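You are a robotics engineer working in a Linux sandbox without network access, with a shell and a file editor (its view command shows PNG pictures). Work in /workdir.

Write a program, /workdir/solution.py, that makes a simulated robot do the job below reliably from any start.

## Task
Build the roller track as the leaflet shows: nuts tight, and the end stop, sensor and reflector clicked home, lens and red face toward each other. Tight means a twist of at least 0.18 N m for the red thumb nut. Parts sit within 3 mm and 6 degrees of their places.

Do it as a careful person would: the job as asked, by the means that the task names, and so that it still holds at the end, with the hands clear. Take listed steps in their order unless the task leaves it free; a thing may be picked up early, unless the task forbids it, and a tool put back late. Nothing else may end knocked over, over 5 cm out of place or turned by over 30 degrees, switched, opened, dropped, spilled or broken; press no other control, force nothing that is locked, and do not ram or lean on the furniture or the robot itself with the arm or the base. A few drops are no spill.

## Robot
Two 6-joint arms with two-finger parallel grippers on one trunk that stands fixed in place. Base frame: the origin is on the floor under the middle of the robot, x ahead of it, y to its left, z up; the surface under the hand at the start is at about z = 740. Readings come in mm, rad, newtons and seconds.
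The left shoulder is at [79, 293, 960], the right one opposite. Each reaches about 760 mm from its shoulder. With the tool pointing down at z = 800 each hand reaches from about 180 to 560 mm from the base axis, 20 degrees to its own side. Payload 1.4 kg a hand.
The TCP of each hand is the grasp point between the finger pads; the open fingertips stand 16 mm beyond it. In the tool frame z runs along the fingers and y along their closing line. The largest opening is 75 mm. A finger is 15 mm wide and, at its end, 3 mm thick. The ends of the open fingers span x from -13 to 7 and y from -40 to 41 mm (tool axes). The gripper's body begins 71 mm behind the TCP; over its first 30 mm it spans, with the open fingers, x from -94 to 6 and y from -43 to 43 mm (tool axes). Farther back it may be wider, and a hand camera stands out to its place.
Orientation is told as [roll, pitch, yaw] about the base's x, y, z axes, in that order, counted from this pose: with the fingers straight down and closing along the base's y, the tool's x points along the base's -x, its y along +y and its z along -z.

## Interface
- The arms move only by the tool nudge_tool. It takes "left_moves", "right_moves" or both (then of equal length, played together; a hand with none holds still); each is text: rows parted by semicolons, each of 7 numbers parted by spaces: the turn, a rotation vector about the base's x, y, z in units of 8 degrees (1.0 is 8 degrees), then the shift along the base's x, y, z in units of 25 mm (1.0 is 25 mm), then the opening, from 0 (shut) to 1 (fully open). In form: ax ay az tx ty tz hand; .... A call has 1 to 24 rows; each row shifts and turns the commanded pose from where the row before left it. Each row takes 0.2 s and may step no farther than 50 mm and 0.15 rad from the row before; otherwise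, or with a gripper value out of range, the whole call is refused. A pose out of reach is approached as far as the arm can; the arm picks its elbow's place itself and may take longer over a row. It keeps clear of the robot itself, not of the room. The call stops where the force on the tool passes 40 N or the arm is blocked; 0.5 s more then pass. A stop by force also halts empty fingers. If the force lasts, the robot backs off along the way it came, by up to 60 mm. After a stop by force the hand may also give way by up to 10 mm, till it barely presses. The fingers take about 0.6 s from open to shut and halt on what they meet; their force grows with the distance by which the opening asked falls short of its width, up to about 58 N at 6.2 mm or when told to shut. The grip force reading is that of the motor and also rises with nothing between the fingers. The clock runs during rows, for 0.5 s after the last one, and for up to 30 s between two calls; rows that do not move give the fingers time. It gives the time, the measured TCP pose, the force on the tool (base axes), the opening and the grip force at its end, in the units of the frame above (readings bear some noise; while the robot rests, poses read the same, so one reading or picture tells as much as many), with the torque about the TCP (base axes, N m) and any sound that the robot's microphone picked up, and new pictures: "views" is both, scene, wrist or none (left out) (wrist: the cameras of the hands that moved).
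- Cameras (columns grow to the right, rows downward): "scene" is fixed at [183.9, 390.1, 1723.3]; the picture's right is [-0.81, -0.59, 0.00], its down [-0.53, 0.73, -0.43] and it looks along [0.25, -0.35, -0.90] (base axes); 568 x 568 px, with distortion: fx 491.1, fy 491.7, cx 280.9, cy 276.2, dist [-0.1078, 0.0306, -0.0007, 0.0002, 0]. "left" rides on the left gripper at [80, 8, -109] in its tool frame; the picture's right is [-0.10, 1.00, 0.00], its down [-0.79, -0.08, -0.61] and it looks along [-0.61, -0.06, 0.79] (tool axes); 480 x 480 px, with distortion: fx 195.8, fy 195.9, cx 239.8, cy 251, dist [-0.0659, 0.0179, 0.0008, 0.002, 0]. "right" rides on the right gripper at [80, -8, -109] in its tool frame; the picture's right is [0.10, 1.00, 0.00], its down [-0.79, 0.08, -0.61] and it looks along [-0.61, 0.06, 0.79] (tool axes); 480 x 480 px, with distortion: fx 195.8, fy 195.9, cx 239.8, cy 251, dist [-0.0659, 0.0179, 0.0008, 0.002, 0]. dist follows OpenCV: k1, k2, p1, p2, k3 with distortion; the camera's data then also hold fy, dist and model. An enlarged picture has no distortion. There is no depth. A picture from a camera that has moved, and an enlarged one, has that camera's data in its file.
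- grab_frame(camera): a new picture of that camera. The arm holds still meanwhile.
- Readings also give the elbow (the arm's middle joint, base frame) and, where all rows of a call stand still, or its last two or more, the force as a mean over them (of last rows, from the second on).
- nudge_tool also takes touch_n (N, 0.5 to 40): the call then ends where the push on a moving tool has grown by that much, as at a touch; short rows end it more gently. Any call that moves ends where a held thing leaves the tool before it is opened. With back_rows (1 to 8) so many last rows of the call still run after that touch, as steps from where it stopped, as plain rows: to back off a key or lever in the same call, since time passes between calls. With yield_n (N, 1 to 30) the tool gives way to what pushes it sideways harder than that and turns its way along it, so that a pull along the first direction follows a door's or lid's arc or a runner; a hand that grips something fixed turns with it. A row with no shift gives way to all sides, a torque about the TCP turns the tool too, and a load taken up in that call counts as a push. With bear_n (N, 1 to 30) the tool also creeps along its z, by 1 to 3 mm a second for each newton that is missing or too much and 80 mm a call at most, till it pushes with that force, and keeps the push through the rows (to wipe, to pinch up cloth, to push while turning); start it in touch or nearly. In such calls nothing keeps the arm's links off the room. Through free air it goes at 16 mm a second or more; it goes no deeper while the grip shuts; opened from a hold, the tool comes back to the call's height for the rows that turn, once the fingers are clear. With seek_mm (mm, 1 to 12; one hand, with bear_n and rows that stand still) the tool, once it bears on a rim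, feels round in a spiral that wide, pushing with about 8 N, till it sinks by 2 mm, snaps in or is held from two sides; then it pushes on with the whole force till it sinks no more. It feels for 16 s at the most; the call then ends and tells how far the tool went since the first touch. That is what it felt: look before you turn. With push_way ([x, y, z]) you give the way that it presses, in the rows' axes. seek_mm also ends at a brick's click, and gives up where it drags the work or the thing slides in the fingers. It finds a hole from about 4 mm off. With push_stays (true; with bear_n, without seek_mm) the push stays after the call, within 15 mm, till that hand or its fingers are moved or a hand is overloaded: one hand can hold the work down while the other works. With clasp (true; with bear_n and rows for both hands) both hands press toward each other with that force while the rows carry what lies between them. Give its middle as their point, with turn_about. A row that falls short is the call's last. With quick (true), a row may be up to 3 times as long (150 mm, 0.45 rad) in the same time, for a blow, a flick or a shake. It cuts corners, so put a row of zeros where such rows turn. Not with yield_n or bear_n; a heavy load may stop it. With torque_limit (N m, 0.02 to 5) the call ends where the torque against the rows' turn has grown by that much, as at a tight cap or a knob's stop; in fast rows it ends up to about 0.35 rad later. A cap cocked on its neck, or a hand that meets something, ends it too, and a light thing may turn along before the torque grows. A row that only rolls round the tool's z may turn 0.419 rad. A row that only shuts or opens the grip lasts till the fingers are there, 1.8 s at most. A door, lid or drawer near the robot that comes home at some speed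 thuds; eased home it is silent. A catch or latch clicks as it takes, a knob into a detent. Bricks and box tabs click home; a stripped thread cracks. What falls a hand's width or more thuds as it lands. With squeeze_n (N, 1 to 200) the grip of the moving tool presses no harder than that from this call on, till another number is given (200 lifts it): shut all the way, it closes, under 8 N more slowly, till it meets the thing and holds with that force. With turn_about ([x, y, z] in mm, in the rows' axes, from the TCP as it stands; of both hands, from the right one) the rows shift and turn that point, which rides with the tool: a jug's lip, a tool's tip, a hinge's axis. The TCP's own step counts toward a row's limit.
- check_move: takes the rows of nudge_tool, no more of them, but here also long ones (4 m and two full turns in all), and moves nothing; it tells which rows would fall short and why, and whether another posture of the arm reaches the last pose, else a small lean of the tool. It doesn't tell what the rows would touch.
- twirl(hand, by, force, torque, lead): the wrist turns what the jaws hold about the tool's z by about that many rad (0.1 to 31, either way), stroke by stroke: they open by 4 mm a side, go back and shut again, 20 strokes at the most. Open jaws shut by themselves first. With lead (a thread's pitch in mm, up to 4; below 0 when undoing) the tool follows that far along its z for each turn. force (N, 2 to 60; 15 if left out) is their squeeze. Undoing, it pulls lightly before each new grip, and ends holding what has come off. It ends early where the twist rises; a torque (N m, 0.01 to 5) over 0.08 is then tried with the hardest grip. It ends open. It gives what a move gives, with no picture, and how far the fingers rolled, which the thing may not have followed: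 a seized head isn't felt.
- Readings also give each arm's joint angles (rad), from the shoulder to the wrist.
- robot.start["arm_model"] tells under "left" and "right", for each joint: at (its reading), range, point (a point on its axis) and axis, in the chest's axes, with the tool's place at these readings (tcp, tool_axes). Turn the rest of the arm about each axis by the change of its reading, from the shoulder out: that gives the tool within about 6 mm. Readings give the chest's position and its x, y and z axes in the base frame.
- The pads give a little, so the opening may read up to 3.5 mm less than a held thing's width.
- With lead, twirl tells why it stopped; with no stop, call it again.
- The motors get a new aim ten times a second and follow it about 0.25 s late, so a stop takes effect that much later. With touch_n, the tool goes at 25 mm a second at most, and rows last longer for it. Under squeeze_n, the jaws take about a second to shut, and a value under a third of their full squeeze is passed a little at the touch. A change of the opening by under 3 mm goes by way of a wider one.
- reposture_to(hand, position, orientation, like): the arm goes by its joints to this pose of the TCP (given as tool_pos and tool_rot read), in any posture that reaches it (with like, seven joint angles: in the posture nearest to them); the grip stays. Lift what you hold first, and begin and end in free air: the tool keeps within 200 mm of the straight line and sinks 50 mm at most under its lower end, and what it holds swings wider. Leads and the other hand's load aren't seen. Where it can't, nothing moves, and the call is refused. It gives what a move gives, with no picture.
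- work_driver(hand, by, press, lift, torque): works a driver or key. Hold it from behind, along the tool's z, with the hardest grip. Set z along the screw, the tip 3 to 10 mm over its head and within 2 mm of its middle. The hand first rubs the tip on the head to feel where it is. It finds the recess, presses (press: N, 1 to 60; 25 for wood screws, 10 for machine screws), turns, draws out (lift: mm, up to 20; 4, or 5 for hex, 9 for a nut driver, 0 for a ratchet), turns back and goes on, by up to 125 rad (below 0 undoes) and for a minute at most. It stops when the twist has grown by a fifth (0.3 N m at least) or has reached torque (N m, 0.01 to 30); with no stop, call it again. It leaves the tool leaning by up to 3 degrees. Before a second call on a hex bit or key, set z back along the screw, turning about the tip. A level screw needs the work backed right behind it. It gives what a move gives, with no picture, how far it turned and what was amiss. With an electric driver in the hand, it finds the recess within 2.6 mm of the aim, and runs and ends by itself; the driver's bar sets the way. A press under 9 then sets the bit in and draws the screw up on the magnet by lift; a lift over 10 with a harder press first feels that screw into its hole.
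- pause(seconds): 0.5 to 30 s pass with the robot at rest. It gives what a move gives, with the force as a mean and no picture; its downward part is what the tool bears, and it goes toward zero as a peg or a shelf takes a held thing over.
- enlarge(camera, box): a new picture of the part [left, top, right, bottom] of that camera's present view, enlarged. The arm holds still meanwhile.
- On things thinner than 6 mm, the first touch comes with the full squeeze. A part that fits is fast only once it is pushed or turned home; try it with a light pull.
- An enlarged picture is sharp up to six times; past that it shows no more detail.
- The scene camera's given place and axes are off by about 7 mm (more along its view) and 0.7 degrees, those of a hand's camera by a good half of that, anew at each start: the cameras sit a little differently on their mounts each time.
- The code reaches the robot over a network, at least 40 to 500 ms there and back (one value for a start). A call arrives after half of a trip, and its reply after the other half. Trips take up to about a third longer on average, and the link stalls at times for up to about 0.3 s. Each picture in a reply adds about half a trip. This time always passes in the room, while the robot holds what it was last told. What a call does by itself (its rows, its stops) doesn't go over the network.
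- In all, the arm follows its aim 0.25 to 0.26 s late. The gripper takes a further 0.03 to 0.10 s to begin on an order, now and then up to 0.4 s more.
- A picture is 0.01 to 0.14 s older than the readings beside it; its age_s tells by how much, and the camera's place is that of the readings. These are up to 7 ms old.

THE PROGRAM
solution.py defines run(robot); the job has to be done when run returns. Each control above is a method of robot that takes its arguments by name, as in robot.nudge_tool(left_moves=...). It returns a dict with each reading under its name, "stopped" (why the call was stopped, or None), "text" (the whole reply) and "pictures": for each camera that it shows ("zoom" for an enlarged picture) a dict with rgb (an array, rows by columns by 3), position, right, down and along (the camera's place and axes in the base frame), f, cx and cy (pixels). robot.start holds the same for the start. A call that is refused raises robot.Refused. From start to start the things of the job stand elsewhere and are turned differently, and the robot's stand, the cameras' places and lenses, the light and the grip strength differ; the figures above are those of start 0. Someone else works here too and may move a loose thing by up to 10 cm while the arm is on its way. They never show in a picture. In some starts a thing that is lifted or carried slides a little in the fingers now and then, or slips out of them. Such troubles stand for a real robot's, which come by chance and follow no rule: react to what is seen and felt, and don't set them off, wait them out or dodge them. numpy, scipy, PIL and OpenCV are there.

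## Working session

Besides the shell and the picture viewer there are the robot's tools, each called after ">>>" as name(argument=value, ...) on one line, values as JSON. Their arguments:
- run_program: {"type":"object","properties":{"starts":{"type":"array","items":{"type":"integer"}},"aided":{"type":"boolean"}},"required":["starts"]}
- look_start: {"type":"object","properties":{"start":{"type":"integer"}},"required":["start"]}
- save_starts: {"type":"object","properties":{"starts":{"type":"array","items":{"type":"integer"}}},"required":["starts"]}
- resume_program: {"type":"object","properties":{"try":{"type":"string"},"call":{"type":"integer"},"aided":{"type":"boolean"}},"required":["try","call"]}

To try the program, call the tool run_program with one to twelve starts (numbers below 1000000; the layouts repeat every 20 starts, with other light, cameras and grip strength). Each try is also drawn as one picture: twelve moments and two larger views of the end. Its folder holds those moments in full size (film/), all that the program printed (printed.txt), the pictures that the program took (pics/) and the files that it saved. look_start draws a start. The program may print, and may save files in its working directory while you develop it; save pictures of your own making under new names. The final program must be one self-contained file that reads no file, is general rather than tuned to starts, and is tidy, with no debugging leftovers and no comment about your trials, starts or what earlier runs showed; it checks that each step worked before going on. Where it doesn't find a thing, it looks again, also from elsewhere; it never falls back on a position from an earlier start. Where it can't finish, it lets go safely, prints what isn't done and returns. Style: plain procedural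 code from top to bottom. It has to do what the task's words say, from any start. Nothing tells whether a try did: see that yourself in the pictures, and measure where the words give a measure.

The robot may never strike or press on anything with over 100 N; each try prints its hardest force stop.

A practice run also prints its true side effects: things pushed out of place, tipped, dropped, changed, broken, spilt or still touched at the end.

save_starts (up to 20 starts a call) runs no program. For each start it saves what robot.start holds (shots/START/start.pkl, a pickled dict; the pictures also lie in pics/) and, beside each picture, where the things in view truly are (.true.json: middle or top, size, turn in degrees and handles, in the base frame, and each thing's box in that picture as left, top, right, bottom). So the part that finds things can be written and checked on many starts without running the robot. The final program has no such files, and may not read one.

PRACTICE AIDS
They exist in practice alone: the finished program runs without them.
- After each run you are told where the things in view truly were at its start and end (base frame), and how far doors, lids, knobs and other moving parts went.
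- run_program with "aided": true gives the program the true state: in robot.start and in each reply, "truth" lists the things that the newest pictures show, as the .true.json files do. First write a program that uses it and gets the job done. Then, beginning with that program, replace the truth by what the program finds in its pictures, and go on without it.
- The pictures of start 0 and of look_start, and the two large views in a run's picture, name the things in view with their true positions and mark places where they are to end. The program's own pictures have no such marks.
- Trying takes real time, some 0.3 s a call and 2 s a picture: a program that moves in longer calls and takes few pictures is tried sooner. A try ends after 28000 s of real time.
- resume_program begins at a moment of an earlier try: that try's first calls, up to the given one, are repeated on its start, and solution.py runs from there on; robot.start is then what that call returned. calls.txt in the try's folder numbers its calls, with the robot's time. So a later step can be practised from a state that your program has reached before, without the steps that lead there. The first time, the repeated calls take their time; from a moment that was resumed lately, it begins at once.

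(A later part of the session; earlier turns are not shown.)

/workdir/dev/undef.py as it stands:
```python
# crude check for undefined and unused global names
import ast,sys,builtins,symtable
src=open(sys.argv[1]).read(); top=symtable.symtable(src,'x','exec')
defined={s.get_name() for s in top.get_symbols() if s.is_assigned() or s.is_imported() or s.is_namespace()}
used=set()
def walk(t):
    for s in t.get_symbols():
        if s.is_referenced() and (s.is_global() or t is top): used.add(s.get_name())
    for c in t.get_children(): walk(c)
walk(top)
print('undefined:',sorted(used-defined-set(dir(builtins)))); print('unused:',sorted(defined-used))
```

View /workdir/tmp/a.png

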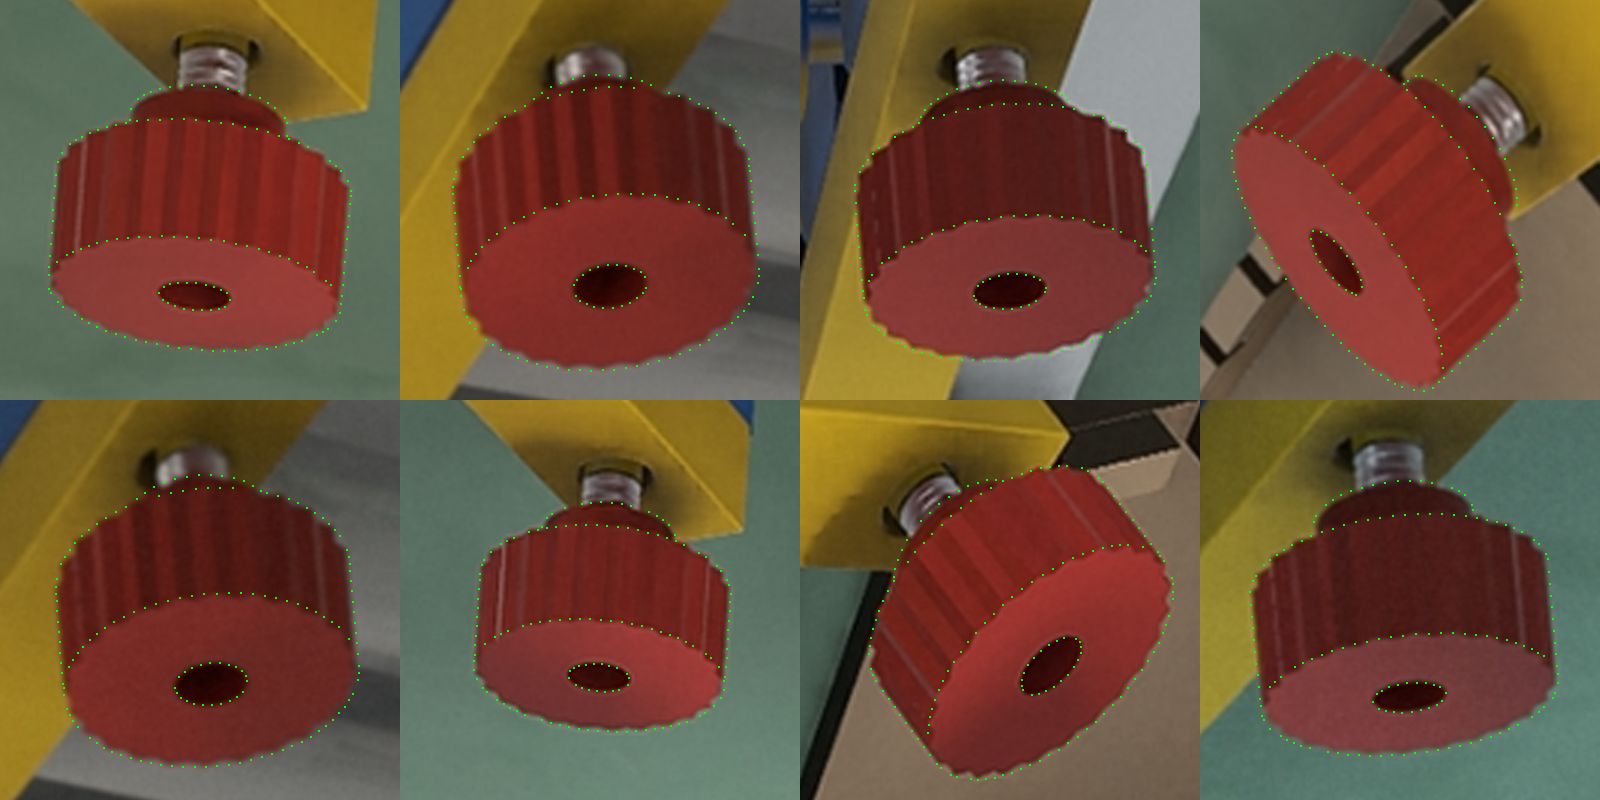

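```bash
cd /workdir && wc -l src/*.py && cat mk.sh && cat dev/ed.py
```

```text
    82 src/a_head.py
    47 src/b_kin.py
   222 src/c_models.py
   265 src/d_vision.py
   284 src/e_belief.py
   266 src/f_motion.py
   201 src/g_survey.py
   239 src/h_plan.py
   236 src/i_handle.py
   151 src/j_bring.py
   247 src/k_steps.py
    79 src/z_dev.py
  2319 total
#!/bin/bash
cd /workdir && cat src/[a-z]_*.py dev/$1.py > solution.py && python -c "import ast;ast.parse(open('solution.py').read())" && python dev/undef.py solution.py
def sub(path, old, new, count=1):
    path='/workdir/src/'+path+'.py' if '/' not in path else path
    s=open(path).read(); assert s.count(old)>=1, (path, old); assert count!=1 or s.count(old)==1, ('many',path,old); open(path,'w').write(s.replace(old,new))
def between(path, a, b, new):
    path='/workdir/src/'+path+'.py' if '/' not in path else path
    s=open(path).read(); i=s.index(a); j=s.index(b,i+1) if b else len(s); open(path,'w').write(s[:i]+new+s[j:])
```

```bash
cd /workdir && cat src/a_head.py src/b_kin.py src/c_models.py
```

```text
"""Builds the roller track that the leaflet shows, with two soft arms and their hand cameras.

Lengths are in mm and poses are 4 x 4 matrices in the base frame.  Parts are measured by fitting
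edge models to pictures; every fit also refines a model of the arms' errors.
"""
import re
from functools import lru_cache
from itertools import product

import cv2
import numpy as np
from scipy.linalg import eigh
from scipy.spatial import ConvexHull, distance_matrix
from scipy.spatial.transform import Rotation

TABLE = 740.0
HANDS = ('left', 'right')
SIDE = {'left': 1, 'right': -1}
UP = np.array([0.0, 0.0, 1.0])


# ---------------------------------------------------------------- geometry

def shift(x=0.0, y=0.0, z=0.0):
    T = np.eye(4)
    T[:3, 3] = x, y, z
    return T


def spin(axis, angle):
    T = np.eye(4)
    j, k = (axis + 1) % 3, (axis + 2) % 3
    T[j, j] = T[k, k] = np.cos(angle)
    T[k, j] = np.sin(angle)
    T[j, k] = -T[k, j]
    return T


def rot_x(degrees):
    return spin(0, np.radians(degrees))


def rot_y(degrees):
    return spin(1, np.radians(degrees))


def rot_z(degrees):
    return spin(2, np.radians(degrees))


def inverse(T):
    out = np.eye(4)
    out[:3, :3] = T[:3, :3].T
    out[:3, 3] = -T[:3, :3].T @ T[:3, 3]
    return out


def apply(T, points):
    return np.asarray(points, float) @ T[:3, :3].T + T[:3, 3]


def nudged(T, d):
    """T shifted by d[:3] and turned about its own origin by d[3:], both in the outer axes."""
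    out = np.eye(4)
    out[:3, :3] = cv2.Rodrigues(np.array(d[3:6], float))[0] @ T[:3, :3]
    out[:3, 3] = T[:3, 3] + d[:3]
    return out


def gap(A, B):
    """The d with nudged(B, d) == A."""
    return np.r_[A[:3, 3] - B[:3, 3], Rotation.from_matrix(A[:3, :3] @ B[:3, :3].T).as_rotvec()]


def unit(v):
    return v / np.maximum(np.linalg.norm(v, axis=-1, keepdims=True), 1e-9)


def yaw_of(T):
    return np.degrees(np.arctan2(T[1, 0], T[0, 0]))


# ---------------------------------------------------------------- arm kinematics

JOINT_LOW = np.array([-2.583, -1.536, 0.26, -1.536, 0.035, -2.059])
JOINT_HIGH = np.array([3.019, 2.059, 3.054, 1.536, 3.107, 2.059])
TOOL_DOWN = rot_y(180)


def chain(hand, q):
    """The tool's pose, and a point on each joint's axis with that axis."""
    s = -SIDE[hand]
    links = ((shift(60, 300 * SIDE[hand], 960), 2, s, 0), (shift(20, 0, 0), 1, 1, 0), (shift(0, 0, 264), 1, 1, 0),
             (shift(-60, 0, 245), 1, 1, 0), (shift(0, 0, 74), 0, s, np.pi / 2), (np.eye(4), 2, s, 0))
    T, points, axes = np.eye(4), [], []
    for (link, axis, sign, zero), angle in zip(links, q):
        T = T @ link @ spin(axis, sign * (angle - zero))
        points.append(T[:3, 3])
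        axes.append(sign * T[:3, axis])
    return T @ shift(44, 0, 166.3), np.array(points), np.array(axes)


def forward(hand, q):
    return chain(hand, q)[0]


def jacobian(hand, q):
    T, points, axes = chain(hand, q)
    return T, np.vstack([np.cross(axes, T[:3, 3] - points).T, axes.T])


def joints_for(hand, T):
    """Joint angles for a tool pose or a stack of them; the arm is stretched toward one out of reach."""
    s = -SIDE[hand]
    x, y, z, place = (T[..., :3, k] for k in range(4))
    wrist = place - 44 * x - 166.3 * z - (60, 300 * SIDE[hand], 960)
    heading = np.arctan2(wrist[..., 1], wrist[..., 0])
    cos, sin = np.cos(heading), np.sin(heading)
    pitch = np.arctan2(cos * z[..., 0] + sin * z[..., 1], -z[..., 2])
    yaw = np.arcsin(np.clip(cos * z[..., 1] - sin * z[..., 0], -1, 1))
    unrolled = -np.stack([np.cos(pitch) * cos, np.cos(pitch) * sin, np.sin(pitch)], -1)
    roll = np.arctan2(-(unrolled * y).sum(-1), (unrolled * x).sum(-1))
    out, up = np.hypot(wrist[..., 0], wrist[..., 1]) - 20 - 74 * np.sin(pitch), wrist[..., 2] + 74 * np.cos(pitch)
    fore, bent = np.hypot(60, 245), np.arctan2(60, 245)
    elbow = np.arccos(np.clip((out ** 2 + up ** 2 - 264 ** 2 - fore ** 2) / (2 * 264 * fore), -1, 1))
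    shoulder = np.arctan2(out, up) - np.arctan2(fore * np.sin(elbow), 264 + fore * np.cos(elbow))
    return np.stack([s * heading, shoulder, elbow + bent, np.pi - pitch - shoulder - elbow - bent, np.pi / 2 - s * yaw, s * roll], -1)


# ---------------------------------------------------------------- models of the things

MARK, GREEN, GREY, BLACK, BLUE, YELLOW, RED, ORANGE, WOOD, NOTHING, HAND = range(11)


def new_model():
    return {'solids': [], 'points': np.zeros((0, 3)), 'tangents': np.zeros((0, 3)), 'tubes': [], 'colours': set()}


def add_line(model, a, b, margin=0.7):
    a, b = np.array(a, float), np.array(b, float)
    length = np.linalg.norm(b - a)
    along = np.linspace(margin, length - margin, max(int(length - 2 * margin) + 1, 1))
    model['points'] = np.vstack([model['points'], a + along[:, None] * (b - a) / length])
    model['tangents'] = np.vstack([model['tangents'], np.tile((b - a) / length, (len(along), 1))])


def add_ring(model, centre, axis, radius):
    u = unit(np.cross(axis, [0.3, 0.5, 0.8]))
    v = np.cross(axis, u)
    angle = np.linspace(0, 2 * np.pi, int(max(24, 6 * radius)), endpoint=False)[:, None]
    model['points'] = np.vstack([model['points'], centre + radius * (np.cos(angle) * u + np.sin(angle) * v)])
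    model['tangents'] = np.vstack([model['tangents'], np.cos(angle) * v - np.sin(angle) * u])


def add_hull(model, corners, colour, side_colour=None):
    corners = np.array(corners, float)
    planes = np.unique(np.round(ConvexHull(corners).equations, 5), axis=0)
    colours = np.where(np.abs(planes[:, 2]) < 0.5, side_colour or colour, colour)
    centre = corners.mean(0)
    model['colours'].add(colour)
    model['solids'].append({'planes': planes, 'colours': colours, 'centre': centre, 'corners': corners,
                            'reach': np.linalg.norm(corners - centre, axis=1).max()})


def add_box(model, xs, ys, zs, colour, edges='all', side_colour=None):
    add_hull(model, [(x, y, z) for x in xs for y in ys for z in zs], colour, side_colour)
    ring = [(xs[0], ys[0]), (xs[1], ys[0]), (xs[1], ys[1]), (xs[0], ys[1])]
    for a, b in zip(ring, ring[1:] + ring[:1]):
        if edges:
            add_line(model, (*a, zs[1]), (*b, zs[1]))
        if edges == 'all':
            add_line(model, (*a, zs[0]), (*b, zs[0]))
            add_line(model, (*a, zs[0]), (*a, zs[1]))


def add_tube(model, a, b, radius, colour, rings=(0, 1), sides=True):
    a, b = np.array(a, float), np.array(b, float)
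    axis, half = unit(b - a), np.linalg.norm(b - a) / 2
    model['colours'].add(colour)
    model['solids'].append({'axis': axis, 'half': half, 'radius': radius, 'colour': colour, 'centre': (a + b) / 2,
                            'reach': np.hypot(half, radius)})
    for end in rings:
        add_ring(model, (a, b)[end], axis, radius)
    if sides:
        model['tubes'].append((a, b, radius))


def both(half, middle=0.0):
    return middle - half, middle + half


def add_hole(model, x, z, radius):
    add_tube(model, (x, 0, z - 1), (x, 0, z + 0.05), radius, MARK, rings=(1,), sides=False)


# In the plate's frame x runs toward the end stop and y away from the label; z starts at the table.
PLATE_TOP, STUD_TOP, SOCKET_TOP = 12.0, 70.0, 24.5
RAIL_HEIGHT, STRIP_HEIGHT, NUT_HEIGHT, NECK = 34.0, 12.0, 15.0, 51.0
STUD_X, STUD_Y = 125.0, 62.0
NOTCHES = 32.0 * np.arange(-3, 4)
CRADLE_NOTCHES = 36.0 * np.arange(-3, 4)
SOCKET_X, SOCKET_Y, SLOT_X = 64.0, 94.0, 156.0


def plate_model():
    model = new_model()
    add_box(model, both(169.6), both(107.5), (0, PLATE_TOP), GREY, edges='top', side_colour=GREEN)
    add_box(model, (-110.2, 9.8), (-100.7, -82.8), (PLATE_TOP, PLATE_TOP + 0.1), MARK, edges='top')
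    add_box(model, both(8.75, SLOT_X), both(29.55), (PLATE_TOP, SOCKET_TOP), BLACK)
    for side in (-1, 1):
        add_box(model, both(10.7, SOCKET_X), both(10.7, side * SOCKET_Y), (PLATE_TOP, SOCKET_TOP), BLACK)
        for x in both(STUD_X):
            add_tube(model, (x, side * STUD_Y, PLATE_TOP), (x, side * STUD_Y, STUD_TOP - 0.7), 2.8, GREY)
    return model


def rail_model():
    model, top = new_model(), RAIL_HEIGHT
    add_box(model, both(140), both(8), (0, 25), BLUE, edges=None)
    ends = [[(-140, 0), (-140, top)]]
    for x in NOTCHES:
        ends += [[(x - 5, top), (x - 3.1, top - 2.3), (x - 3.1, 25)], [(x + 3.1, 25), (x + 3.1, top - 2.3), (x + 5, top)]]
    ends.append([(140, top), (140, 0)])
    for start, end in zip(ends[::2], ends[1::2]):
        add_hull(model, [(x, y, z) for x, z in start + end for y in both(8)], BLUE)
    profile = sum(ends, [])
    for (x, z), (next_x, next_z) in zip(profile, profile[1:] + profile[:1]):
        add_line(model, (x, -8, z), (x, 8, z))
        for y in both(8):
            add_line(model, (x, y, z), (next_x, y, next_z))
    for x in both(STUD_X):
        add_hole(model, x, top, 3.6)
    return model


def strip_model():
    model = new_model()
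    add_box(model, both(140), both(8), (0, STRIP_HEIGHT), YELLOW)
    for x in both(STUD_X):
        add_hole(model, x, STRIP_HEIGHT, 3.7)
    return model


def roller_model(colour):
    model = new_model()
    add_tube(model, (-51.7, 0, 0), (51.7, 0, 0), 9, colour, sides=colour != GREY)    # steel mirrors what is beside it
    for side in (-1, 1):
        add_tube(model, (side * 51.7, 0, 0), (side * 67, 0, 0), 2.5, GREY, rings=(1,))
    return model


def nut_model():
    model = new_model()
    add_tube(model, (0, 0, 4), (0, 0, NUT_HEIGHT), 12.7, RED)
    add_hole(model, 0, NUT_HEIGHT, 3.2)
    return model


def stop_model():
    model = new_model()
    add_box(model, both(25), both(4), (0, 60), BLACK)
    return model


def sensor_model():
    """The lens looks along +x, and so points the black triangle on top."""
    model = new_model()
    add_box(model, both(5.5), both(5.5), (0, NECK), BLACK)
    add_box(model, both(11.2), both(9.5), (NECK, 77.5), YELLOW)
    add_tube(model, (11.2, 0, 64), (14.2, 0, 64), 5.5, MARK, rings=(1,), sides=False)
    add_hull(model, [(x, y, z) for x, y in ((8, 0), (-6.5, -6.2), (-6.5, 6.2)) for z in (77, 77.6)], BLACK)
    return model


def reflector_model():
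    """The red face looks along +x."""
    model = new_model()
    add_box(model, both(5.5), both(5.5), (0, NECK), BLACK)
    add_box(model, (-4.7, 5.3), both(11.4), (NECK, 80), BLACK)
    add_box(model, (5.3, 6), both(10.4), (52, 79.3), RED)
    return model


def cradle_model():
    model = new_model()
    add_box(model, both(128), both(62), (0, 4), WOOD, edges=None)
    cuts = np.r_[-128, np.add.outer(CRADLE_NOTCHES, both(3.6)).ravel(), 128]
    for ys in ((-62, -56), (56, 62)):
        add_box(model, both(128), ys, (4, 17.5), WOOD, edges=None)
        for xs in zip(cuts[::2], cuts[1::2]):
            add_box(model, xs, ys, (17.5, 23.3), WOOD, edges='top')
    return model


def holder_model():
    model = new_model()
    add_box(model, both(95), both(35), (0, 6), WOOD, edges='top', side_colour=GREEN)
    for xs, ys in ((both(9, 65), both(30)), (both(11, -5), both(11)), (both(11, -70), both(11))):
        add_box(model, xs, ys, (6, 14.4), WOOD, edges='top')
    return model


def table_model(outline):
    model = new_model()
    add_hull(model, [(x, y, z) for x, y in outline for z in (-30, 0)], GREEN)
    return model


@lru_cache(maxsize=32)
def finger_model(opening):
    """The true outline of both fingers, in the tool's frame."""
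    model = new_model()
    cuts = ((16, 5.7, -5.3, 0, 2.73), (0, 6.4, -19, 0, 5.03), (-12.6, 7.1, -28.9, 0.5, 6.77), (-45, 7.1, -54.4, 1.5, 20.2))
    for side in (-1, 1):
        rings = [[(x, side * (opening / 2 + y), z) for x, y in ((front, inner), (front, outer), (back, inner), (back, inner + 2))]
                 for z, front, back, inner, outer in cuts]
        for low, high in zip(rings, rings[1:]):
            add_hull(model, low + high, BLACK)
            for a, b in zip(low[:3], high):
                add_line(model, a, b, 0.27)
        for b in rings[0][1:3]:
            add_line(model, rings[0][0], b, 0.27)
    return model


@lru_cache(maxsize=32)
def gripper_model(opening):
    """All of the hand that can run into things."""
    model = new_model()
    model.update(solids=list(finger_model(opening)['solids']), points=finger_model(opening)['points'])
    for side in (-1, 1):
        add_box(model, (-72, 7), sorted((side * opening / 2, side * (opening / 2 + 20))), (-71, -45), BLACK)
    add_box(model, (-94, 7), both(46), (-101, -71), BLACK)
    add_box(model, (-80, 70), both(30), (-190, -101), BLACK)
    add_box(model, both(15, 80), both(22), both(15, -109), BLACK)
    return model


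@lru_cache(maxsize=32)
def hand_model(opening):
    """A generous outline of the hand, which tells what it hides."""
    model = new_model()
    for side in (-1, 1):
        corners = ((8, -1.5, 18.5), (8, 5, 18.5), (-8, -1.5, 18.5), (-8, 5, 18.5), (9, -1.5, -71), (9, 27, -50),
                   (9, 27, -71), (-80, -1.5, -71), (-80, 12, -71))
        add_hull(model, [(x, side * (opening / 2 + y), z) for x, y, z in corners], HAND)
    add_box(model, (-96, 10), both(56), (-105, -60), HAND, edges=None)
    add_tube(model, (-44, 0, -105), (-44, 0, -200), 36, HAND, rings=(), sides=False)
    return model
```

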